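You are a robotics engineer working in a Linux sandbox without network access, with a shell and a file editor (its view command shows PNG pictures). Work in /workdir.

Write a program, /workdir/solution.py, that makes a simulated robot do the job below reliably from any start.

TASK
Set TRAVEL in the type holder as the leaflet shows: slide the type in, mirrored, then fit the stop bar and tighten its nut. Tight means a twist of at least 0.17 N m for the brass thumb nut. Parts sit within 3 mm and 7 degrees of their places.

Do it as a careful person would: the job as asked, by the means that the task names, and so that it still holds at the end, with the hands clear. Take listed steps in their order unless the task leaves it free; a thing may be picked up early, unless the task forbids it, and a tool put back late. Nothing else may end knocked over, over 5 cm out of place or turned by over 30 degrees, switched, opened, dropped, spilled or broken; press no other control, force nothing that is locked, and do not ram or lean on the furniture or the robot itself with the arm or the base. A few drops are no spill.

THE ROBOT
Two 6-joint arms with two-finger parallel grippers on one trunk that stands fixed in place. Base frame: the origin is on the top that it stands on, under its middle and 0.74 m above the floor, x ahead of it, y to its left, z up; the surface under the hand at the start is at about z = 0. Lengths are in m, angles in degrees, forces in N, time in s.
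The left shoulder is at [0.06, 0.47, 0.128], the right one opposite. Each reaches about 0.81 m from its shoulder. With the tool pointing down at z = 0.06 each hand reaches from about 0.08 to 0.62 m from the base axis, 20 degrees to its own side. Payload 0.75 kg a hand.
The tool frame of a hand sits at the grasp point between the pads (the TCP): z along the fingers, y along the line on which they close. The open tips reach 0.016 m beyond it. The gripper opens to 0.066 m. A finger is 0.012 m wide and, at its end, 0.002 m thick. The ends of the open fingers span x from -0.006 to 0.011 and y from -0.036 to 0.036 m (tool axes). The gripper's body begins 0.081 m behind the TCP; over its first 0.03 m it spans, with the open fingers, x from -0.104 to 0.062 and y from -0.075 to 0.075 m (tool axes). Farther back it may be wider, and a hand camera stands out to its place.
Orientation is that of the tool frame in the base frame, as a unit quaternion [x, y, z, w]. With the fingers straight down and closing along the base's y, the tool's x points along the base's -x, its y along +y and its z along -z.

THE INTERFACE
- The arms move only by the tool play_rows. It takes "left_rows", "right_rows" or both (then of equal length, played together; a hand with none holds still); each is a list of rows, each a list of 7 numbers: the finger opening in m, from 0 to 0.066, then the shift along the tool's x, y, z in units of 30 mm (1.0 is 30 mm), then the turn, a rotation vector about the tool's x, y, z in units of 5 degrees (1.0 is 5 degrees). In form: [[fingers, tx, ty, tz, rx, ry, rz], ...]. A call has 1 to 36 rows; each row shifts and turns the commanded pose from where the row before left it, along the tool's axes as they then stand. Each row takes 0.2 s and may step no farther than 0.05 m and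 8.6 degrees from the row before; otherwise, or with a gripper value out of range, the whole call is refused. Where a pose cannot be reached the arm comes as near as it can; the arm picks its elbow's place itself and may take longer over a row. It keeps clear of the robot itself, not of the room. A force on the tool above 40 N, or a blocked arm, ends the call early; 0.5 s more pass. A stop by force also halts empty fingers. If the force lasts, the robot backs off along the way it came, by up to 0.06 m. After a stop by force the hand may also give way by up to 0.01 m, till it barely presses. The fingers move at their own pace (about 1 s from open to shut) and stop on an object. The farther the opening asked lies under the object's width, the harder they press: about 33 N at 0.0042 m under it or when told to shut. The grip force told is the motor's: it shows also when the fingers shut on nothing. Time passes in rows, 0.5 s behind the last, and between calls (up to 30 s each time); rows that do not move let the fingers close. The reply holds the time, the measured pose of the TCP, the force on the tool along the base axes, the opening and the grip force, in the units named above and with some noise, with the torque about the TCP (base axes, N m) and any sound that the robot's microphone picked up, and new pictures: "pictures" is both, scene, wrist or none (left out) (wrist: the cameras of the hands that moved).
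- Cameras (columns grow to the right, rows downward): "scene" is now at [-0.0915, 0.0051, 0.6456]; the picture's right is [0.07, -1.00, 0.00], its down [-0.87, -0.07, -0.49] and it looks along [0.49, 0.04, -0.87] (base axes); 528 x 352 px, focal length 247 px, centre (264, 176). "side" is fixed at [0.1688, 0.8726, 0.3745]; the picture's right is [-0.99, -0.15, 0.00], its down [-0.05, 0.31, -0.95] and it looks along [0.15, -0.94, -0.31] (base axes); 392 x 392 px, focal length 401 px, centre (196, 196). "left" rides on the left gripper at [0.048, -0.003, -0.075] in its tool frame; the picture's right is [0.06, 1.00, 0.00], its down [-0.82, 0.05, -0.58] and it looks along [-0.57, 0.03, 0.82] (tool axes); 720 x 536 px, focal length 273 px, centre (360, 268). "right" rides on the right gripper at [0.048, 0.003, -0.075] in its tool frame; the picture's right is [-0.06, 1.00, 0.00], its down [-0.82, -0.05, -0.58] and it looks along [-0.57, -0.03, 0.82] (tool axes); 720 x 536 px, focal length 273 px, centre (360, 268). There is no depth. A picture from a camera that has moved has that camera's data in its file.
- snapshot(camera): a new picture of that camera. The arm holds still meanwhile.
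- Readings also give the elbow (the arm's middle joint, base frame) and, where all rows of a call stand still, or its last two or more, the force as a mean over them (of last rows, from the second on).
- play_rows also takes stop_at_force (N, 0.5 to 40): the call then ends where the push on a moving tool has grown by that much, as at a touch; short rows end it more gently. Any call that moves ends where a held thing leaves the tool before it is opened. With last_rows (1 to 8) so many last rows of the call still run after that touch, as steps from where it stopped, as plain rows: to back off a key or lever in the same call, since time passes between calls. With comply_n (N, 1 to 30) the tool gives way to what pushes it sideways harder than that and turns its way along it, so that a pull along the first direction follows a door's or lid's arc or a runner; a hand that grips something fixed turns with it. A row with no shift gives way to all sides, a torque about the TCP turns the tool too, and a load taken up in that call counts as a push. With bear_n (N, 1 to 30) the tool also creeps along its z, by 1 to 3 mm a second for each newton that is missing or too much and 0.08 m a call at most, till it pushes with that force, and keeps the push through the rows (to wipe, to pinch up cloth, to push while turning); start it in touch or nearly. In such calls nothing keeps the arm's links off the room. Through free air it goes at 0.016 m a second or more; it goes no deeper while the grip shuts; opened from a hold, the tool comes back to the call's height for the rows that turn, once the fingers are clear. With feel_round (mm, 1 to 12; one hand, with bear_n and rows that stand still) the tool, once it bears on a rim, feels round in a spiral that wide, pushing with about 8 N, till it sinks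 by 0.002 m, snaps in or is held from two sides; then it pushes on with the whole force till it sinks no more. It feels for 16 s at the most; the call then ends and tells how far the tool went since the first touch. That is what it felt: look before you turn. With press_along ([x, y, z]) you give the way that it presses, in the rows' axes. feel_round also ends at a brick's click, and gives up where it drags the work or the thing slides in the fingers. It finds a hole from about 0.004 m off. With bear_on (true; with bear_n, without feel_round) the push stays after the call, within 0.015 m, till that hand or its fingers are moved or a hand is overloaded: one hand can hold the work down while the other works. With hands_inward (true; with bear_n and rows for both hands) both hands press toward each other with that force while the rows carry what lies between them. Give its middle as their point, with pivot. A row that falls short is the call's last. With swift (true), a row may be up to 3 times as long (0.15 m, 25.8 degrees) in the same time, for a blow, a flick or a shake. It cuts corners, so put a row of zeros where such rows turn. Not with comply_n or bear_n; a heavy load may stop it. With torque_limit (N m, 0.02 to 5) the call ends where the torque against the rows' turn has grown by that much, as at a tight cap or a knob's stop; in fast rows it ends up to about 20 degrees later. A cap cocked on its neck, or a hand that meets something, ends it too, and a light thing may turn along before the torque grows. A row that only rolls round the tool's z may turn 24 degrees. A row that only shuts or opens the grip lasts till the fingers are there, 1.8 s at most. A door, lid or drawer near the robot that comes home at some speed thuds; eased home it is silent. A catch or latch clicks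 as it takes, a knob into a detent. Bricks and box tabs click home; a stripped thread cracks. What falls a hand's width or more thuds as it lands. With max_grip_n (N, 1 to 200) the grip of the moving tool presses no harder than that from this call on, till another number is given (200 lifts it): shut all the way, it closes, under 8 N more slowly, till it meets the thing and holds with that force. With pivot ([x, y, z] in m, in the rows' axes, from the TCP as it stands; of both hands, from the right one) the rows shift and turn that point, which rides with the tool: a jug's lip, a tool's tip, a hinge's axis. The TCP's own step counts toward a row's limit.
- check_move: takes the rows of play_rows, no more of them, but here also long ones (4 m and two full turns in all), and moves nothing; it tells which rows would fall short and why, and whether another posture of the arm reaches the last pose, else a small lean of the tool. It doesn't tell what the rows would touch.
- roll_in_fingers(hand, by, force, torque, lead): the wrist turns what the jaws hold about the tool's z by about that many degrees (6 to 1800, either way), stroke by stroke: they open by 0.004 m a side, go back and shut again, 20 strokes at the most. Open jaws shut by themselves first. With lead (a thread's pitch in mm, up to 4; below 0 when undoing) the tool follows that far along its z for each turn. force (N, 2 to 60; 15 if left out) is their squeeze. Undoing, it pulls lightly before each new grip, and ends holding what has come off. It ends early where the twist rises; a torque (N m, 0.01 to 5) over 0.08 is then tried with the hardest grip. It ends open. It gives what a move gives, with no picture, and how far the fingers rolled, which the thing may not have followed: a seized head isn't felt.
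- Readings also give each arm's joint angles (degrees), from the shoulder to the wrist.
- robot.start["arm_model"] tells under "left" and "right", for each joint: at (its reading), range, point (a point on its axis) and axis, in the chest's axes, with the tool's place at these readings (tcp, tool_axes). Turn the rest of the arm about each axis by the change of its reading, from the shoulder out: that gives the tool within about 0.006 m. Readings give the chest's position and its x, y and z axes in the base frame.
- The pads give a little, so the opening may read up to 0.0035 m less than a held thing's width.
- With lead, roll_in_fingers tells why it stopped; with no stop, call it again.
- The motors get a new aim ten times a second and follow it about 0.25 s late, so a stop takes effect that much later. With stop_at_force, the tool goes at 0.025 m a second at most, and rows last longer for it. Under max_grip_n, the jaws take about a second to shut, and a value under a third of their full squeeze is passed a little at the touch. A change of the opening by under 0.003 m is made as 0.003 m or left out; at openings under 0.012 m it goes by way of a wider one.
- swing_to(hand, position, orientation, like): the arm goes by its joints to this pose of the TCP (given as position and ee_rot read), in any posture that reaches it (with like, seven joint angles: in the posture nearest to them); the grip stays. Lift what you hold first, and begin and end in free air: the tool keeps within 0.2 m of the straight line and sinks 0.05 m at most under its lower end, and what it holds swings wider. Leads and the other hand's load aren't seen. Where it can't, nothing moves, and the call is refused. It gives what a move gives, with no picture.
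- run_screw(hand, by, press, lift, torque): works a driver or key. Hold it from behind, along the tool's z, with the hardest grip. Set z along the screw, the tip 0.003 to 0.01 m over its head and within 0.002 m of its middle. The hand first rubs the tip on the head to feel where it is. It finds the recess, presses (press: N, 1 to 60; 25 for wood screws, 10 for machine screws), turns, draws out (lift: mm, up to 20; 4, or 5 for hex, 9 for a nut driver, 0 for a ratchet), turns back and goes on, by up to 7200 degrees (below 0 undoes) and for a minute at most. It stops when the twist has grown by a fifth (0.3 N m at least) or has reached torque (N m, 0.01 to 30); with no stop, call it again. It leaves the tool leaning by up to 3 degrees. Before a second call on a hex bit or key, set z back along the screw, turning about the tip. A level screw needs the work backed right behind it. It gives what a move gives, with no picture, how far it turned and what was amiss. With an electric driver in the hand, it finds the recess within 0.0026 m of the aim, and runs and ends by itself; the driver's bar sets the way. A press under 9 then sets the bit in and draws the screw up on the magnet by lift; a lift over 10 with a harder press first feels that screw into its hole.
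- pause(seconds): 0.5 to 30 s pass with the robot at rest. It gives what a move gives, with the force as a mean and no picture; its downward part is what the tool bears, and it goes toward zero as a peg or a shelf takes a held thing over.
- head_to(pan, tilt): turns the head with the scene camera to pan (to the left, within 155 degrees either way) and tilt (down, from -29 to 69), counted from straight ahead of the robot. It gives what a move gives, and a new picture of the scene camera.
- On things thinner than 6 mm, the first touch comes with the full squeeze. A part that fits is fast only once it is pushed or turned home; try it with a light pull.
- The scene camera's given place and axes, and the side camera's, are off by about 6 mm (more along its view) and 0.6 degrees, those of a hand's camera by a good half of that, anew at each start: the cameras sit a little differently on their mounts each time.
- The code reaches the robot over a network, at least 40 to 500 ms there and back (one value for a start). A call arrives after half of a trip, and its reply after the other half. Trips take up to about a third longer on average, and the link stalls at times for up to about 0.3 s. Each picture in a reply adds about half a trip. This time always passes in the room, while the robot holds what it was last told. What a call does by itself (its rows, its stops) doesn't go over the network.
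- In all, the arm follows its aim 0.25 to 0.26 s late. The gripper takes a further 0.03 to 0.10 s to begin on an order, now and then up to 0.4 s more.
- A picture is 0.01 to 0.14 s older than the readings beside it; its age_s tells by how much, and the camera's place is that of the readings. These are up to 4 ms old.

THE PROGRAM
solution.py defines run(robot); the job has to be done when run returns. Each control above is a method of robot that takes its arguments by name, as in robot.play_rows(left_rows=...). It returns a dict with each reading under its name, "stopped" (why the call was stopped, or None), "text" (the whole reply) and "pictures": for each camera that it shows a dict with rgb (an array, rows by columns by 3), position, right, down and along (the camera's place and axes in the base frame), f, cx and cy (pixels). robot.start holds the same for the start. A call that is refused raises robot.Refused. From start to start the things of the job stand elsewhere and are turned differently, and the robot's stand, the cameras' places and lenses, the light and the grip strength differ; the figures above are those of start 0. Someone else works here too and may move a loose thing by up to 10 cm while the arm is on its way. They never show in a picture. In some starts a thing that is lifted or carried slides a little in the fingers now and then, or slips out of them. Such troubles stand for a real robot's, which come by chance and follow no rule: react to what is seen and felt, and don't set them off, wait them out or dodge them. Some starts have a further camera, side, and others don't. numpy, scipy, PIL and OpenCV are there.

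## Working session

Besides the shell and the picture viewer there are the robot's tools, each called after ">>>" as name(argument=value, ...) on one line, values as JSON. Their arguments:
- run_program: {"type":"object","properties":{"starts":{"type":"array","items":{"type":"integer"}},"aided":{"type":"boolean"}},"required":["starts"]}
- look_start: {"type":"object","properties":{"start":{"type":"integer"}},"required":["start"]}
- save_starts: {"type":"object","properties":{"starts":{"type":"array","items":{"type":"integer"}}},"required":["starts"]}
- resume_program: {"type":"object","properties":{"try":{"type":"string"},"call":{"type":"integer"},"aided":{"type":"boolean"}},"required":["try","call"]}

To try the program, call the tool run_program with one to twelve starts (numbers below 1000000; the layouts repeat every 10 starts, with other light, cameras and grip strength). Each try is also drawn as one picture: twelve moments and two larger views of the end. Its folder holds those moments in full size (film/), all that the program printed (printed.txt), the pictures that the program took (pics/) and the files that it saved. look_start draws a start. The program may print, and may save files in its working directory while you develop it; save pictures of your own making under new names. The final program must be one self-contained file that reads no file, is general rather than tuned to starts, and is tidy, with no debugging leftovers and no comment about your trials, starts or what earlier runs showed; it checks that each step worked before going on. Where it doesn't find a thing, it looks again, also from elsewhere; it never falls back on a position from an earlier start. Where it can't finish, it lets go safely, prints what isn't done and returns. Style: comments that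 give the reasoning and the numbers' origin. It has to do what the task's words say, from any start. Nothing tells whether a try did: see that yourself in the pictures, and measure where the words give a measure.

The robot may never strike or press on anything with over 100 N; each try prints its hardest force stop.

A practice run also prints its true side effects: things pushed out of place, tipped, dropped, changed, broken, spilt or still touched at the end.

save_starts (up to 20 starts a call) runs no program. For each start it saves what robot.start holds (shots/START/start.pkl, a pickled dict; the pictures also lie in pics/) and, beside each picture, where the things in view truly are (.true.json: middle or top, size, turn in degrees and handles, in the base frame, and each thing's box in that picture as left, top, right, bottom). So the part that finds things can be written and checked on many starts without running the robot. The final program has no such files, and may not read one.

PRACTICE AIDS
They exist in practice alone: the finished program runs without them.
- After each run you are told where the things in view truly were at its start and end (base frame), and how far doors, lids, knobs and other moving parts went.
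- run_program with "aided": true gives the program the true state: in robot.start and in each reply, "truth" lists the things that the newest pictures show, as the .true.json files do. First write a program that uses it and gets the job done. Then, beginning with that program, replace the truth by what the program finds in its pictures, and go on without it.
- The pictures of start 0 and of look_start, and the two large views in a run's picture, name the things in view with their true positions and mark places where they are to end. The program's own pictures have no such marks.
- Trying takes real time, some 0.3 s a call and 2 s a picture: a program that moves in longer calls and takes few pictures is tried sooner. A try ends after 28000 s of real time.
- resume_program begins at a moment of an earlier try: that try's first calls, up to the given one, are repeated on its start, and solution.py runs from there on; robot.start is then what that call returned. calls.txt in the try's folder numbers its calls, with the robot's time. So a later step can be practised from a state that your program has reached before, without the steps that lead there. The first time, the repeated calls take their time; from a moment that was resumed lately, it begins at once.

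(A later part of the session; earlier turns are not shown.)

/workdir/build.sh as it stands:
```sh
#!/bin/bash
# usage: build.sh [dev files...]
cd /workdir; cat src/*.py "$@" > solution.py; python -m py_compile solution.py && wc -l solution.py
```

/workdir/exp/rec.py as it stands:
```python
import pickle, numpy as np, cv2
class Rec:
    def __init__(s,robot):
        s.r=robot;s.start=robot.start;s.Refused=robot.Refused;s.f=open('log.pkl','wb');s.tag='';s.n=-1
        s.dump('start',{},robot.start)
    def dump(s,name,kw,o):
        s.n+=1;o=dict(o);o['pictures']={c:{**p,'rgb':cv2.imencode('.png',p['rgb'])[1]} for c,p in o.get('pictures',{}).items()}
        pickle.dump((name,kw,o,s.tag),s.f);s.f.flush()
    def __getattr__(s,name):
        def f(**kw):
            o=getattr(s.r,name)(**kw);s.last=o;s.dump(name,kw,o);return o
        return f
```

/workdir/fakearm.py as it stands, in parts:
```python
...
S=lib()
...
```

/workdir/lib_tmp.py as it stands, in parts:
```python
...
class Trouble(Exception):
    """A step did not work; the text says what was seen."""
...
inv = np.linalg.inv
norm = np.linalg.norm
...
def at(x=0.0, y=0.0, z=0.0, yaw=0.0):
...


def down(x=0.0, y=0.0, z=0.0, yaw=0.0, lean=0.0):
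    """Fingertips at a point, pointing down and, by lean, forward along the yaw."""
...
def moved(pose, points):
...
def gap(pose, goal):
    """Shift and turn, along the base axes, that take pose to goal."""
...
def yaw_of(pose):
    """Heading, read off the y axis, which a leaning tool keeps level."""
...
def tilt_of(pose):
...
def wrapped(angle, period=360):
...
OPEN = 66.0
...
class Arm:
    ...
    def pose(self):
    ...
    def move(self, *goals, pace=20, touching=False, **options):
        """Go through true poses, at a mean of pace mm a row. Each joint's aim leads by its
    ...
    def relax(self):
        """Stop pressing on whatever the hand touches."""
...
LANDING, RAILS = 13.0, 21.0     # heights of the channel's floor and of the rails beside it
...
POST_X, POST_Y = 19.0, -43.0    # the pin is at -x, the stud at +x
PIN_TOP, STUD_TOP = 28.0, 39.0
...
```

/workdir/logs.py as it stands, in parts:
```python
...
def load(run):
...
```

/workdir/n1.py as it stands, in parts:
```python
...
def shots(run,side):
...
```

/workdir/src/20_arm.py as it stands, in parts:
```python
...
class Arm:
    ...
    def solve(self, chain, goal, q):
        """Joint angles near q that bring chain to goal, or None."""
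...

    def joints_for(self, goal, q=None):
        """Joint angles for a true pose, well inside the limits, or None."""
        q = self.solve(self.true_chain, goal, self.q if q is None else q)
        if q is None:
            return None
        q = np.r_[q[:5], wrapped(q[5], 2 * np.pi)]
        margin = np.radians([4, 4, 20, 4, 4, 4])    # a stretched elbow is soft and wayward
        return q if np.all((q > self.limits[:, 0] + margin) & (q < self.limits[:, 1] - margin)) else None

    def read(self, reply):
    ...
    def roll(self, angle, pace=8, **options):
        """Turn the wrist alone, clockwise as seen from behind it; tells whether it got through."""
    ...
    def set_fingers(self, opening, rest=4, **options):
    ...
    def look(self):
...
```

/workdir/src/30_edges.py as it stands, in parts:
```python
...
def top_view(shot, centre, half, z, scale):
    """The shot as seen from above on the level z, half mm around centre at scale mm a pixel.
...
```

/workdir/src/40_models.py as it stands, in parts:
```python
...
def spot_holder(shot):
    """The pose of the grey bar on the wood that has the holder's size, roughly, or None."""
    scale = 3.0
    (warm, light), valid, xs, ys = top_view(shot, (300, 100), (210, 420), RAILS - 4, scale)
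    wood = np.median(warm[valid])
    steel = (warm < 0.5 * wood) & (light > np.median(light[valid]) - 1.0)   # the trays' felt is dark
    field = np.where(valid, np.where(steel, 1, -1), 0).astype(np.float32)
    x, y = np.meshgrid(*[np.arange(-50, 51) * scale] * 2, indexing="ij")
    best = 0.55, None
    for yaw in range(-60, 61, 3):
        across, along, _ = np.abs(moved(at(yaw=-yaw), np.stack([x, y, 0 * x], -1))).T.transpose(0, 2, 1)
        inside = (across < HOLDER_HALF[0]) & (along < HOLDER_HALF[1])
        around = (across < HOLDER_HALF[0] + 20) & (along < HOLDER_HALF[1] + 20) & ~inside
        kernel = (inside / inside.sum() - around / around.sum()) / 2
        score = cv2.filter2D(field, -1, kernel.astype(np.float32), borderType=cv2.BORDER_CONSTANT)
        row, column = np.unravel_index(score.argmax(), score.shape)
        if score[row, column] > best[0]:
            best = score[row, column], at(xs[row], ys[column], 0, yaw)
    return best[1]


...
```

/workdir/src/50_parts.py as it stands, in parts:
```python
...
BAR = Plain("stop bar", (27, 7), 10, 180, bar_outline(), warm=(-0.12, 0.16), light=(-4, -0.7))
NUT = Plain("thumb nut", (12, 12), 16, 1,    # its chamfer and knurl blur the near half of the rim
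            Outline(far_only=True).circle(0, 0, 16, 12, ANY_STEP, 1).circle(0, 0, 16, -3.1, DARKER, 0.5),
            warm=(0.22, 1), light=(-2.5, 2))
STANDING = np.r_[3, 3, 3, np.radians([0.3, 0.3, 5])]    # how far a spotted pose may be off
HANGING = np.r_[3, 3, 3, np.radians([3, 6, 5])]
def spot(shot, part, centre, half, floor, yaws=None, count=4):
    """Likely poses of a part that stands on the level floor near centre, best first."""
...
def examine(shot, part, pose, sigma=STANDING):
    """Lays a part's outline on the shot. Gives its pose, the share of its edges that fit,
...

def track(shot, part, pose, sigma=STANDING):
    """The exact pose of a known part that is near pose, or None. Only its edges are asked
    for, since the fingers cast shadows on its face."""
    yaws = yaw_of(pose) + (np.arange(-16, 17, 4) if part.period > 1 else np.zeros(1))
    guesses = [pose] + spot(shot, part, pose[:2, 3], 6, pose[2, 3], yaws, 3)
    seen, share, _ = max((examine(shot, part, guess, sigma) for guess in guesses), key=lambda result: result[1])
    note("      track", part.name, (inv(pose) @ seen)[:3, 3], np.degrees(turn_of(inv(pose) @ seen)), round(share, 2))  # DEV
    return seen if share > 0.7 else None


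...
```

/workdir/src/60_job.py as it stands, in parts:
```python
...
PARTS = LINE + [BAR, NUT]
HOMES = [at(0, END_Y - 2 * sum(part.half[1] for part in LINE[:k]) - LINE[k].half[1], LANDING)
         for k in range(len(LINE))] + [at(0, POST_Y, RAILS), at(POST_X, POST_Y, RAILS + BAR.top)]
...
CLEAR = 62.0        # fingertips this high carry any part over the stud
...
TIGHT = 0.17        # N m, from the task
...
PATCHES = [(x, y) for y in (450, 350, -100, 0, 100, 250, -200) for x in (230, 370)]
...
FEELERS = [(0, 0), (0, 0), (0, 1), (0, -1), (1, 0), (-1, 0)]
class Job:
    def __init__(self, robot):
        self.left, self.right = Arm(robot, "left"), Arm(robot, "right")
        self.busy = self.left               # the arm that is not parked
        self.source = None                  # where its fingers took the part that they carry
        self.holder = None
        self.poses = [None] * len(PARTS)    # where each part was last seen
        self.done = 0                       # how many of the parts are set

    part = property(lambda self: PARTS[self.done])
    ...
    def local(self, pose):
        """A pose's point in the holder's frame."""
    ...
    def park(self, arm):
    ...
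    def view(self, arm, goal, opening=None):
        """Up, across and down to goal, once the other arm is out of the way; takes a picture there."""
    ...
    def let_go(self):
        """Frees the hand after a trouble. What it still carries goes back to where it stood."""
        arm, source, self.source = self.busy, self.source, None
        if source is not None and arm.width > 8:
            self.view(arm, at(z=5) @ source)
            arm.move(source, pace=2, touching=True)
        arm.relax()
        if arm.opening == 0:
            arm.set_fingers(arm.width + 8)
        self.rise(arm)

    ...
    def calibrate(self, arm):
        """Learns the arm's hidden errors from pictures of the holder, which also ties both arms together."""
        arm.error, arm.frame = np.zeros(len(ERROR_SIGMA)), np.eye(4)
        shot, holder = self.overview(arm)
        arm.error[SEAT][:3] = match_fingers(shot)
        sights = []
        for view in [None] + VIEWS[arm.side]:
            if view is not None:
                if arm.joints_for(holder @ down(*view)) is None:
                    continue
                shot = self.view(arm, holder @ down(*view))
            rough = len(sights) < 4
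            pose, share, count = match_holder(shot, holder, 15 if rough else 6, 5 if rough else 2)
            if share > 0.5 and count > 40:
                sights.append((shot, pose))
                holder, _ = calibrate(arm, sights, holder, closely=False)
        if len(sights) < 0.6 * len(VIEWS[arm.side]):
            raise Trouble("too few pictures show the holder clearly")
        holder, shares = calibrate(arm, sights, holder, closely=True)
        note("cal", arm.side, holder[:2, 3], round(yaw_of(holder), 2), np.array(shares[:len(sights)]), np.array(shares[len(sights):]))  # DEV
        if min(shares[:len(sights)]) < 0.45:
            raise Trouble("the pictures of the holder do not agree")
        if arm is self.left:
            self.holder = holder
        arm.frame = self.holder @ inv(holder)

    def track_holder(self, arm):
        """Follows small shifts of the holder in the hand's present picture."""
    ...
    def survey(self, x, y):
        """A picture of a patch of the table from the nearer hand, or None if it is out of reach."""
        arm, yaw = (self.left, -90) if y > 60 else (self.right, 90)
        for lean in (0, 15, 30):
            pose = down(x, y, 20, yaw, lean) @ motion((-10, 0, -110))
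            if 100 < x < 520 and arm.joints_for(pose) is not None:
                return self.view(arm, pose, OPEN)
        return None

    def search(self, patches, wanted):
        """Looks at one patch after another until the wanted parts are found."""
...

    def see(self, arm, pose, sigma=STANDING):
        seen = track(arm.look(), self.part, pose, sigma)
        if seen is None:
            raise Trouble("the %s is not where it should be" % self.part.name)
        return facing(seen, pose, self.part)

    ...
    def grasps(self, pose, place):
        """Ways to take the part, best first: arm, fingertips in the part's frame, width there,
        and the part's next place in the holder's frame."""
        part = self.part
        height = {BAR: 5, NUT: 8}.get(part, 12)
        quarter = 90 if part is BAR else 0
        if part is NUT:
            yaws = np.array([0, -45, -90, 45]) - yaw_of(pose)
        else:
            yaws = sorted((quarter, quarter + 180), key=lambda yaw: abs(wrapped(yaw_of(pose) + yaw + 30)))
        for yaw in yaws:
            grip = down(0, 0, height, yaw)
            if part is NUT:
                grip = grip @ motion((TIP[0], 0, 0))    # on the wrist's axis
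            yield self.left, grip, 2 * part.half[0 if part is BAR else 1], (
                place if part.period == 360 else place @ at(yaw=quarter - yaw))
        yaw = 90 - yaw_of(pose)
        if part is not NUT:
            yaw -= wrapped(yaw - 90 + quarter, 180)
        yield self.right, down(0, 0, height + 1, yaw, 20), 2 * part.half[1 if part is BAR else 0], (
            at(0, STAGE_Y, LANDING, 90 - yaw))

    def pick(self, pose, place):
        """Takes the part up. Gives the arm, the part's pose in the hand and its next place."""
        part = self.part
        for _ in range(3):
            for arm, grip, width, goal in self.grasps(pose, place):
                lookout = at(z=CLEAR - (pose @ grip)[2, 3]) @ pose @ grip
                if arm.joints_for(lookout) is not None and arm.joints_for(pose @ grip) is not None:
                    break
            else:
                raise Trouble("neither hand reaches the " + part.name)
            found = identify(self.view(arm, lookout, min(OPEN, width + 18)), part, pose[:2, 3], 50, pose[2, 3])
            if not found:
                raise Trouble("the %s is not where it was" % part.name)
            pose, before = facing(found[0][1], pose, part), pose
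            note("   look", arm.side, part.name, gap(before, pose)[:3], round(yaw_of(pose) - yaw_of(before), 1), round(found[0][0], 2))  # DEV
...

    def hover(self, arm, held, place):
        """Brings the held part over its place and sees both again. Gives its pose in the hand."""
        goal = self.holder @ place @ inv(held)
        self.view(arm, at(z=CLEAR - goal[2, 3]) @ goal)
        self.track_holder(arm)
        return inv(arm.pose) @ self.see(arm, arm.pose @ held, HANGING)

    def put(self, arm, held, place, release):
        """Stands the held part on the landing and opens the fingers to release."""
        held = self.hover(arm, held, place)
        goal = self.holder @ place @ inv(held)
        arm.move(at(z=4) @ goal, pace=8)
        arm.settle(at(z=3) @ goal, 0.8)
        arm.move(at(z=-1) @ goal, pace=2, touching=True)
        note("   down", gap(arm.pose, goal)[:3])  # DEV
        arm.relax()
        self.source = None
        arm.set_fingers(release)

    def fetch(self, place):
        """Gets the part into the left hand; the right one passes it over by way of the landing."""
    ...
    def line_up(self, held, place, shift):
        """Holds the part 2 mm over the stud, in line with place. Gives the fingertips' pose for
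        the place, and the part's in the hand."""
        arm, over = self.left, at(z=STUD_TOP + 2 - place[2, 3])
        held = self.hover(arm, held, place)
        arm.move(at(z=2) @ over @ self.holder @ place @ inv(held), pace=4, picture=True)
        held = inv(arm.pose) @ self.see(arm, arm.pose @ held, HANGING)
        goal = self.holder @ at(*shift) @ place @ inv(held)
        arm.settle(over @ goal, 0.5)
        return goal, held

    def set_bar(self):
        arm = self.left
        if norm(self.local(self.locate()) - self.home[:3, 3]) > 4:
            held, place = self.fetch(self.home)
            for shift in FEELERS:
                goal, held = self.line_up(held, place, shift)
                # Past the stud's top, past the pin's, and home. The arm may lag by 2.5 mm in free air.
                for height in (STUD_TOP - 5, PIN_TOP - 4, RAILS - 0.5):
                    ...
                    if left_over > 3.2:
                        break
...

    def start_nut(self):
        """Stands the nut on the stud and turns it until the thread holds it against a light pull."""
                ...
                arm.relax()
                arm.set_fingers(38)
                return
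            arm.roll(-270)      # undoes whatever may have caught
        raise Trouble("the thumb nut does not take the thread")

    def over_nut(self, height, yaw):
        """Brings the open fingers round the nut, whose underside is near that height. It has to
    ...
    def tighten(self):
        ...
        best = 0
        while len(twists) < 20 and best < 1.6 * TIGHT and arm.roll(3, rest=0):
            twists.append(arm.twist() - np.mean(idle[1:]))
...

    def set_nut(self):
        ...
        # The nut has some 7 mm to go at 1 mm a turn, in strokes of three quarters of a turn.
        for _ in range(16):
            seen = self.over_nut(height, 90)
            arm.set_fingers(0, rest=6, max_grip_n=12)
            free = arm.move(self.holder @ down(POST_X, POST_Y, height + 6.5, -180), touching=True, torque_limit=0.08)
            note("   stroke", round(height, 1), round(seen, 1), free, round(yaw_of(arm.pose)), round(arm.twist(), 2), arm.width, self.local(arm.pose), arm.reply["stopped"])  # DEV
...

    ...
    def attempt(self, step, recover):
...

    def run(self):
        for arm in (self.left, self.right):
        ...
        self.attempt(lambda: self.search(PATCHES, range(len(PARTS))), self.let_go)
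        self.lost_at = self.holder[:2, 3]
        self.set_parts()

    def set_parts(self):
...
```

View /workdir/v/b.png

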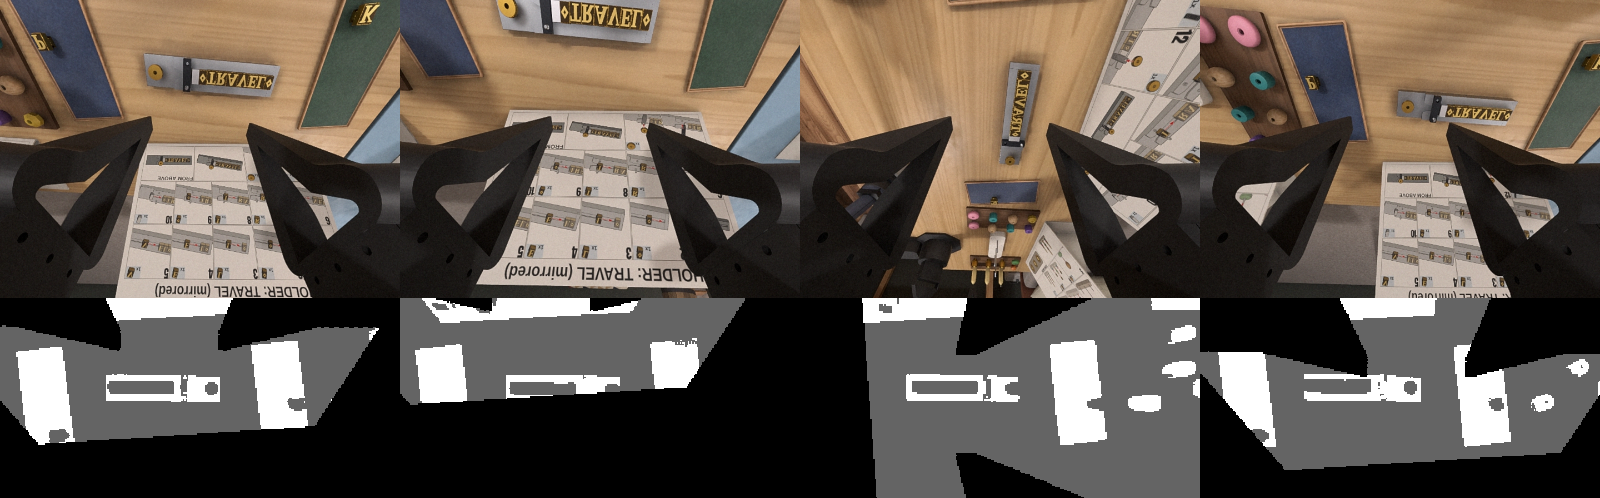

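```bash
cd /workdir && cat > n6.py <<'EOF'
from n1 import *
import glob,os
def scores(shot,mode):
    scale=3.0
    (warm,light),valid,xs,ys=S.top_view(shot,(300,100),(210,420),17,scale)
    wood=np.median(warm[valid]);steel=(warm<.5*wood)&(light>np.median(light[valid])-1.0)
    field=np.where(valid,np.where(steel,1,-1),0).astype(np.float32)
    x,y=np.meshgrid(*[np.arange(-50,51)*scale]*2,indexing='ij');best=np.full(field.shape,-1.)
    for yaw in range(-60,61,3):
        across,along,_=np.abs(S.moved(S.at(yaw=-yaw),np.stack([x,y,0*x],-1))).T.transpose(0,2,1)
        inside=(across<27)&(along<120.5);around=(across<47)&(along<140.5)&~inside
        if mode: inside&=across>14
        k=(inside/inside.sum()-around/around.sum())/2
        best=np.maximum(best,cv2.filter2D(field,-1,k.astype(np.float32),borderType=cv2.BORDER_CONSTANT))
    return best,xs,ys
for run in ('019_start1','019_start0','019_start2','019_start4'):
  for side in('left','right'):
    for i,sh,H,a in shots(run,side):
        if a.pose[2,3]<200 or abs(S.tilt_of(a.pose)-180)>30: continue
        out=[]
        for mode in(0,1):
            b,xs,ys=scores(sh,mode);near=(np.abs(xs[:,None]-H[0,3])<25)&(np.abs(ys-H[1,3])<70)
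            r,c=np.unravel_index(np.where(near,b,-1).argmax(),b.shape)
            out+=[round(b[near].max(),2),round(b[~near].max(),2),np.array([xs[r],ys[c]])-H[:2,3]]
        print(run,side,i,*out)
EOF
python n6.py
```

```text
019_start1 left 2 0.93 0.54 [-0.65  2.99] 0.93 0.54 [-0.65  2.99]
019_start1 left 409 0.54 0.52 [-0.65 -0.01] 0.84 0.5 [ 2.35 -0.01]
019_start1 left 410 0.33 0.49 [ 2.35 -0.01] 0.5 0.44 [-0.65 -0.01]
019_start1 left 411 0.52 0.48 [-0.65  2.99] 0.81 0.53 [ 2.35 -0.01]
019_start1 left 412 0.48 0.46 [-0.65 -0.01] 0.73 0.42 [ 2.35 -0.01]
019_start1 left 414 0.55 0.51 [-0.65  2.99] 0.87 0.52 [2.35 2.99]
019_start1 left 415 0.34 0.5 [ 2.35 -0.01] 0.53 0.44 [-0.65 -0.01]
019_start1 left 416 0.53 0.48 [-0.65 -0.01] 0.81 0.53 [ 2.35 -0.01]
019_start1 left 417 0.48 0.48 [-0.65 -0.01] 0.72 0.42 [ 2.35 -0.01]
019_start1 left 419 0.55 0.51 [-0.65 -0.01] 0.86 0.51 [ 2.35 -0.01]
019_start1 left 420 0.33 0.5 [ 2.35 -0.01] 0.51 0.45 [-0.65 -0.01]
019_start1 left 421 0.53 0.48 [2.35 2.99] 0.81 0.53 [ 2.35 -0.01]
019_start1 left 422 0.47 0.47 [-0.65 -0.01] 0.71 0.4 [-0.65 -0.01]
019_start1 left 424 0.55 0.51 [-0.65 -0.01] 0.86 0.51 [2.35 2.99]
019_start1 left 425 0.32 0.49 [ 2.35 -0.01] 0.5 0.43 [ 2.35 -0.01]
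019_start1 left 426 0.53 0.48 [ 2.35 -0.01] 0.81 0.52 [ 2.35 -0.01]
019_start1 left 427 0.48 0.47 [-0.65 -0.01] 0.72 0.41 [-0.65 -0.01]
019_start1 left 429 0.54 0.51 [-0.65 -0.01] 0.85 0.5 [ 2.35 -0.01]
019_start1 left 430 0.33 0.5 [ 2.35 -0.01] 0.52 0.44 [-0.65 -0.01]
019_start1 left 431 0.54 0.48 [ 2.35 -0.01] 0.81 0.52 [ 2.35 -0.01]
019_start1 left 432 0.49 0.46 [-0.65 -0.01] 0.74 0.42 [ 2.35 -0.01]
019_start1 right 13 0.79 0.58 [ 2.35 -3.01] 0.78 0.52 [-0.65 -3.01]
019_start0 left 2 0.93 0.59 [-0.09  1.81] 0.93 0.6 [-0.09  1.81]
019_start0 left 338 0.63 0.53 [-0.09  1.81] 0.93 0.62 [2.91 1.81]
019_start0 left 386 0.55 0.51 [2.91 1.81] 0.87 0.55 [2.91 1.81]
019_start0 right 13 0.77 0.56 [ 2.91 -1.19] 0.73 0.54 [ 2.91 -1.19]
019_start2 left 2 0.91 0.54 [-0.54 -0.73] 0.91 0.51 [-0.54 -0.73]
019_start2 left 375 0.56 0.51 [ 2.46 -0.73] 0.86 0.48 [ 2.46 -0.73]
019_start2 right 13 0.83 0.52 [ 2.46 -3.73] 0.82 0.49 [2.46 2.27]
019_start4 left 2 0.92 0.55 [-0.67 -0.59] 0.92 0.54 [-0.67 -0.59]
019_start4 right 13 0.83 0.54 [ 2.33 -0.59] 0.82 0.53 [ 2.33 -0.59]
```

```bash
cd /workdir && cat > n7.py <<'EOF'
from n1 import *
L=load('019_start0')
for i in (321,330,347,372,380,386):
    o=L[i][2];print(i,L[i][0],o.get('right_position'))
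    for t in o.get('truth',[]):
        s=str(t)
        if 'stop' in s or 'nut' in s: print('   ',s[:400])
EOF
python n7.py; ls runs/019_start0; sed -n 1,60p runs/019_start0/calls.txt | cut -c1-150 | head -8
```

```text
321 play_rows [0.3406, -0.0898, 0.0365]
    {'name': 'black stop bar', 'centre': [0.338, -0.086, 0.009], 'size': [0.014, 0.054, 0.01], 'yaw': 2.0, 'tilt': 0, 'foot_top_z': [0.004, 0.014]}
    {'name': 'brass thumb nut', 'centre': [0.281, -0.113, 0.012], 'size': [0.025, 0.024, 0.015], 'yaw': -178.0, 'tilt': 0, 'foot_top_z': [0.004, 0.019]}
330 play_rows [0.3324, 0.0243, 0.0779]
    {'name': 'black stop bar', 'centre': [0.331, 0.031, 0.058], 'size': [0.014, 0.054, 0.01], 'yaw': 0.0, 'tilt': 2, 'foot_top_z': [0.052, 0.064]}
    {'name': 'brass thumb nut', 'centre': [0.281, -0.113, 0.012], 'size': [0.025, 0.024, 0.015], 'yaw': -178.0, 'tilt': 0, 'foot_top_z': [0.004, 0.019]}
347 play_rows [0.33, 0.025, 0.079]
    {'name': 'black stop bar', 'centre': [0.329, 0.032, 0.062], 'size': [0.014, 0.054, 0.01], 'yaw': 0.0, 'tilt': 0, 'foot_top_z': [0.057, 0.067]}
    {'name': 'brass thumb nut', 'centre': [0.281, -0.113, 0.012], 'size': [0.025, 0.024, 0.015], 'yaw': -178.0, 'tilt': 0, 'foot_top_z': [0.004, 0.019]}
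372 play_rows [0.2838, -0.1185, 0.0405]
    {'name': 'black stop bar', 'centre': [0.33, 0.089, 0.027], 'size': [0.014, 0.054, 0.01], 'yaw': 90.0, 'tilt': 0, 'foot_top_z': [0.022, 0.032]}
    {'name': 'brass thumb nut', 'centre': [0.281, -0.113, 0.012], 'size': [0.025, 0.024, 0.015], 'yaw': -178.0, 'tilt': 0, 'foot_top_z': [0.004, 0.019]}
380 play_rows [0.3311, 0.0239, 0.0788]
    {'name': 'black stop bar', 'centre': [0.33, 0.089, 0.027], 'size': [0.014, 0.054, 0.01], 'yaw': 90.0, 'tilt': 0, 'foot_top_z': [0.022, 0.032]}
    {'name': 'brass thumb nut', 'centre': [0.33, 0.032, 0.062], 'size': [0.025, 0.024, 0.015], 'yaw': -177.0, 'tilt': 0, 'foot_top_z': [0.054, 0.069]}
386 play_rows [0.2387, -0.2688, 0.2222]
    {'name': 'black stop bar', 'centre': [0.33, 0.089, 0.027], 'size': [0.014, 0.054, 0.01], 'yaw': 90.0, 'tilt': 0, 'foot_top_z': [0.022, 0.032]}
    {'name': 'brass thumb nut', 'centre': [0.336, 0.051, 0.022], 'size': [0.025, 0.024, 0.015], 'yaw': 132.0, 'tilt': 0, 'foot_top_z': [0.014, 0.029]}
cal.pkl
calls.txt
film
film.png
log.pkl
pics
printed.txt
solution.py
1 3.5 s play_rows
2 6.1 s play_rows
3 8.8 s play_rows
4 10.9 s play_rows
5 13.5 s play_rows
6 19.2 s play_rows
7 21.5 s play_rows
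8 25.4 s play_rows
```

```bash
cd /workdir && python - <<'EOF'
def sub(p,pairs):
    s=open(p).read()
    for a,b in pairs:
        assert s.count(a)==1,(p,a,s.count(a))
        s=s.replace(a,b)
    open(p,'w').write(s)
sub('src/20_arm.py',[('''    def joints_for(self, goal, q=None):
        """Joint angles for a true pose, well inside the limits, or None."""
        q = self.solve(self.true_chain, goal, self.q if q is None else q)
        if q is None:
            return None
        q = np.r_[q[:5], wrapped(q[5], 2 * np.pi)]
        margin = np.radians([4, 4, 20, 4, 4, 4])    # a stretched elbow is soft and wayward
        return q if np.all((q > self.limits[:, 0] + margin) & (q < self.limits[:, 1] - margin)) else None
''','''    def joints_for(self, goal, q, margins=1):
        """Joint angles near q for a true pose, by margins (degrees) inside the limits, or None."""
        q = self.solve(self.true_chain, goal, q)
        if q is None:
            return None
        q = np.r_[q[:5], wrapped(q[5], 2 * np.pi)]
        return q if np.all(np.minimum(q - self.limits[:, 0], self.limits[:, 1] - q) > np.radians(margins)) else None

    def reaches(self, *goals):
        """Whether poses are in easy reach; a stretched elbow is soft and wayward."""
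        return all(self.joints_for(goal, self.q, (5, 5, 22, 5, 5, 5)) is not None for goal in goals)
''')])
sub('src/40_models.py',[('''    best = 0.55, None
''','''    best = 0.65, None       # the holder scores over 0.7, trays and the leaflet up to 0.62
'''),('''        kernel = (inside / inside.sum() - around / around.sum()) / 2
''','''        inside &= across > 14       # the type may cover its middle
        kernel = (inside / inside.sum() - around / around.sum()) / 2
''')])
sub('src/50_parts.py',[('''def track(shot, part, pose, sigma=STANDING):
    """The exact pose of a known part that is near pose, or None. Only its edges are asked
    for, since the fingers cast shadows on its face."""
    yaws = yaw_of(pose) + (np.arange(-16, 17, 4) if part.period > 1 else np.zeros(1))
    guesses = [pose] + spot(shot, part, pose[:2, 3], 6, pose[2, 3], yaws, 3)
    seen, share, _ = max((examine(shot, part, guess, sigma) for guess in guesses), key=lambda result: result[1])
''','''def track(shot, part, pose, hanging=False):
    """The exact pose of a known part that is near pose, or None. Only its edges are asked for,
    since the fingers cast shadows on its face. A hanging part may have slid down in them."""
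    yaws = yaw_of(pose) + (np.arange(-16, 17, 4) if part.period > 1 else np.zeros(1))
    seen, share, _ = examine(shot, part, pose, HANGING if hanging else STANDING)
    for slide in (0, 3, 6) if hanging else (0,):
        for guess in spot(shot, part, pose[:2, 3], 6, pose[2, 3] - slide, yaws, 3):
            other, other_share, _ = examine(shot, part, guess, HANGING if hanging else STANDING)
            if other_share - 0.01 * slide > share:
                seen, share = other, other_share
''')])
sub('src/60_job.py',[
('''        self.poses = [None] * len(PARTS)    # where each part was last seen
''','''        self.poses = [None] * len(PARTS)    # where each part was last seen
        self.lost_at = np.array(PATCHES[0])     # where a search for a lost part begins
'''),
('''                if arm.joints_for(holder @ down(*view)) is None:
''','''                if not arm.reaches(holder @ down(*view)):
'''),
('''arm.joints_for(pose) is not None:''','''arm.reaches(pose):'''),
('''if arm.joints_for(lookout) is not None and arm.joints_for(pose @ grip) is not None:''','''if arm.reaches(lookout, pose @ grip):'''),
('''    def see(self, arm, pose, sigma=STANDING):
        seen = track(arm.look(), self.part, pose, sigma)
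''','''    def see(self, arm, pose, hanging=False):
        seen = track(arm.look(), self.part, pose, hanging)
'''),
('''        return inv(arm.pose) @ self.see(arm, arm.pose @ held, HANGING)''','''        return inv(arm.pose) @ self.see(arm, arm.pose @ held, hanging=True)'''),
('''        held = inv(arm.pose) @ self.see(arm, arm.pose @ held, HANGING)''','''        held = inv(arm.pose) @ self.see(arm, arm.pose @ held, hanging=True)'''),
('''{BAR: 5, NUT: 8}''','''{BAR: 3.5, NUT: 8}'''),
('''        while len(twists) < 20 and best < 1.6 * TIGHT and arm.roll(3, rest=0):''','''        while len(twists) < (32 if best > TIGHT / 2 else 16) and best < 1.6 * TIGHT and arm.roll(3, rest=0):'''),
('''        for _ in range(16):
            seen = self.over_nut(height, 90)''','''        for _ in range(24):
            seen = self.over_nut(height, 90)'''),
('torque_limit=0.08','torque_limit=0.11'),
('''            arm.set_fingers(38)
            height = max(self.home[2, 3], height - 0.7)
''','''            turned = (95 - yaw_of(inv(self.holder) @ arm.pose)) % 360
            height = max(self.home[2, 3], height - turned / 360)
            arm.set_fingers(38)
'''),
('''        self.lost_at = self.holder[:2, 3]
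        self.set_parts()''','''        self.set_parts()'''),
])
EOF
cat > sub.py <<'EOF'
def sub(p,pairs):
    s=open(p).read()
    for a,b in pairs:
        assert s.count(a)==1,(p,a,s.count(a))
        s=s.replace(a,b)
    open(p,'w').write(s)
EOF
cat > n8.py <<'EOF'
from n1 import *
for i,sh,H,a in shots('019_start0','right'):
    if i in(330,347):
        p=S.at(330.9,36.7,56.3+(0 if i==330 else .5),0.5)
        p=S.at(a.pose[0,3]-1,a.pose[1,3],a.pose[2,3]-5.6,90.5)
        print(S.track(sh,S.BAR,p,True))
EOF
python n8.py
```

```text
      track stop bar [-0.21 -1.01 -3.48] [0.11 2.37 0.08] 0.95
[[ -0.01  -1.     0.   331.12]
 [  1.    -0.01   0.04  36.63]
 [ -0.04   0.     1.    51.94]
 [  0.     0.     0.     1.  ]]
      track stop bar [-0.18 -1.03 -0.29] [ 0.22 -0.21  0.13] 0.99
[[ -0.01  -1.     0.   328.72]
 [  1.    -0.01  -0.    37.39]
 [  0.     0.     1.    56.25]
 [  0.     0.     0.     1.  ]]
```

```bash
cd /workdir && python - <<'EOF'
from sub import sub
s=open('src/60_job.py').read()
a=s.index('    def set_bar(self):');b=s.index('    def start_nut(self):')
s=s[:a]+'''    def bar_seated(self):
        """Looks whether the bar lies on the rails. The posts hide a quarter of its edges."""
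        shot = self.view(self.left, self.holder @ down(0, POST_Y, CLEAR), OPEN)
        self.track_holder(self.left)
        pose, share, likeness = examine(shot, BAR, self.holder @ self.home)
        note("   seated", self.local(pose) - self.home[:3, 3], round(share, 2), likeness)  # DEV
        return min(share, likeness) > 0.6 and norm(self.local(pose) - self.home[:3, 3]) < 2.5

    def lower_bar(self, goal):
        """Past the stud's top, past the pin's, and home; tells whether the bar got there."""
        arm = self.left
        for height in (STUD_TOP - 5, PIN_TOP - 4, RAILS - 0.5):
            step = at(z=height - RAILS) @ goal
            arm.move(step, pace=1.5, touching=True)
            note("   bar", height, gap(arm.pose, step)[:3], arm.reply["left_contact_force"])  # DEV
            if arm.pose[2, 3] - step[2, 3] > 3.2:   # the arm may lag by 2.5 mm in free air
                return False
        return True

    def set_bar(self):
        if self.poses[self.done] is None and self.bar_seated():     # it was lost, but fell into place
            return
        held, place = self.fetch(self.home)
        for shift in FEELERS:
            goal, held = self.line_up(held, place, shift)
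            if self.lower_bar(goal):
                break
        else:
            raise Trouble("the stop bar does not go over the posts")
        self.release(self.left, OPEN)
        if not self.bar_seated():
            raise Trouble("the stop bar is not seated")

'''+s[b:]
a=s.index('    def run(self):')
s=s[:a]+'''    def misplaced(self):
        """The names of the parts that a last look does not show at their places."""
        names = []
        for part, home in zip(PARTS, HOMES):
            if part in (PARTS[0], PARTS[5]):    # one picture shows half of the holder
                self.view(self.left, self.holder @ down(0, home[1, 3] - 35, 85))
                self.track_holder(self.left)
            pose, share, _ = examine(self.left.look(), part, self.holder @ home)
            note("   final", part.name, self.local(pose) - home[:3, 3], round(share, 2))  # DEV
            if part is not BAR and (share < 0.6 or norm(self.local(pose) - home[:3, 3]) > 3):
                names.append(part.name)
        return names

    def run(self):
        for arm in (self.left, self.right):
            self.attempt(lambda: self.calibrate(arm), self.let_go)
        self.attempt(lambda: self.search(PATCHES, range(len(PARTS))), self.let_go)
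        self.set_parts()

    def set_parts(self):
        while self.done < len(PARTS):
            note("==", self.part.name)  # DEV
            self.attempt({BAR: self.set_bar, NUT: self.set_nut}.get(self.part, self.set_type), self.recover)
            self.done += 1
        names = self.misplaced()
        if names:
            raise Trouble("the last look does not show these at their places: " + ", ".join(names))


def run(robot):
    job = Job(robot)
    try:
        job.run()
        print("TRAVEL is set, the stop bar is on and its nut is tight.")
    except Trouble as trouble:
        print("Stopped, as %s." % trouble)
        if job.done < len(PARTS):
            print("Not done: %s." % ", ".join(part.name for part in PARTS[job.done:]))
    try:
        job.let_go()
        job.park(job.busy)
    except Trouble as trouble:
        print("The hand is not parked, as %s." % trouble)
'''
open('src/60_job.py','w').write(s)
sub('src/60_job.py',[('''        arm.relax()
        self.source = None
        arm.set_fingers(release)
''','''        self.release(arm, opening)
'''),('def put(self, arm, held, place, release):\n        """Stands the held part on the landing and opens the fingers to release."""',
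'def put(self, arm, held, place, opening):\n        """Stands the held part on the landing and opens the fingers that far."""'),
('''                self.source = None
                arm.relax()
                arm.set_fingers(38)
                return
''','''                return self.release(arm, 38)
'''),
('''    def hover(self, arm, held, place):''','''    def release(self, arm, opening):
        arm.relax()
        self.source = None
        arm.set_fingers(opening)

    def hover(self, arm, held, place):'''),
])
EOF
cat > exp/dev.py <<'EOF'

import traceback,time
np.set_printoptions(precision=2,suppress=True,linewidth=200,legacy='1.25')
REC=[None];JOB=[None]
def note(*a):
    print('%4d'%REC[0].n if REC[0] else '',*a)
_init=Job.__init__
def _i(self,robot): _init(self,robot);JOB[0]=self
Job.__init__=_i
_run=run
def run(robot):
    REC[0]=Rec(robot)
    try: _run(REC[0])
    finally:
        job=JOB[0];print('cpu',time.process_time())
        pickle.dump({a.side:(a.error,a.frame) for a in (job.left,job.right)}|{'holder':job.holder},open('cal.pkl','wb'))
EOF
./build.sh exp/rec.py exp/dev.py; df -h . | tail -1; du -sh runs
```

```text
1330 solution.py
/dev/vda        252G  2.8G   79G   4% /
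1.3G	runs
```

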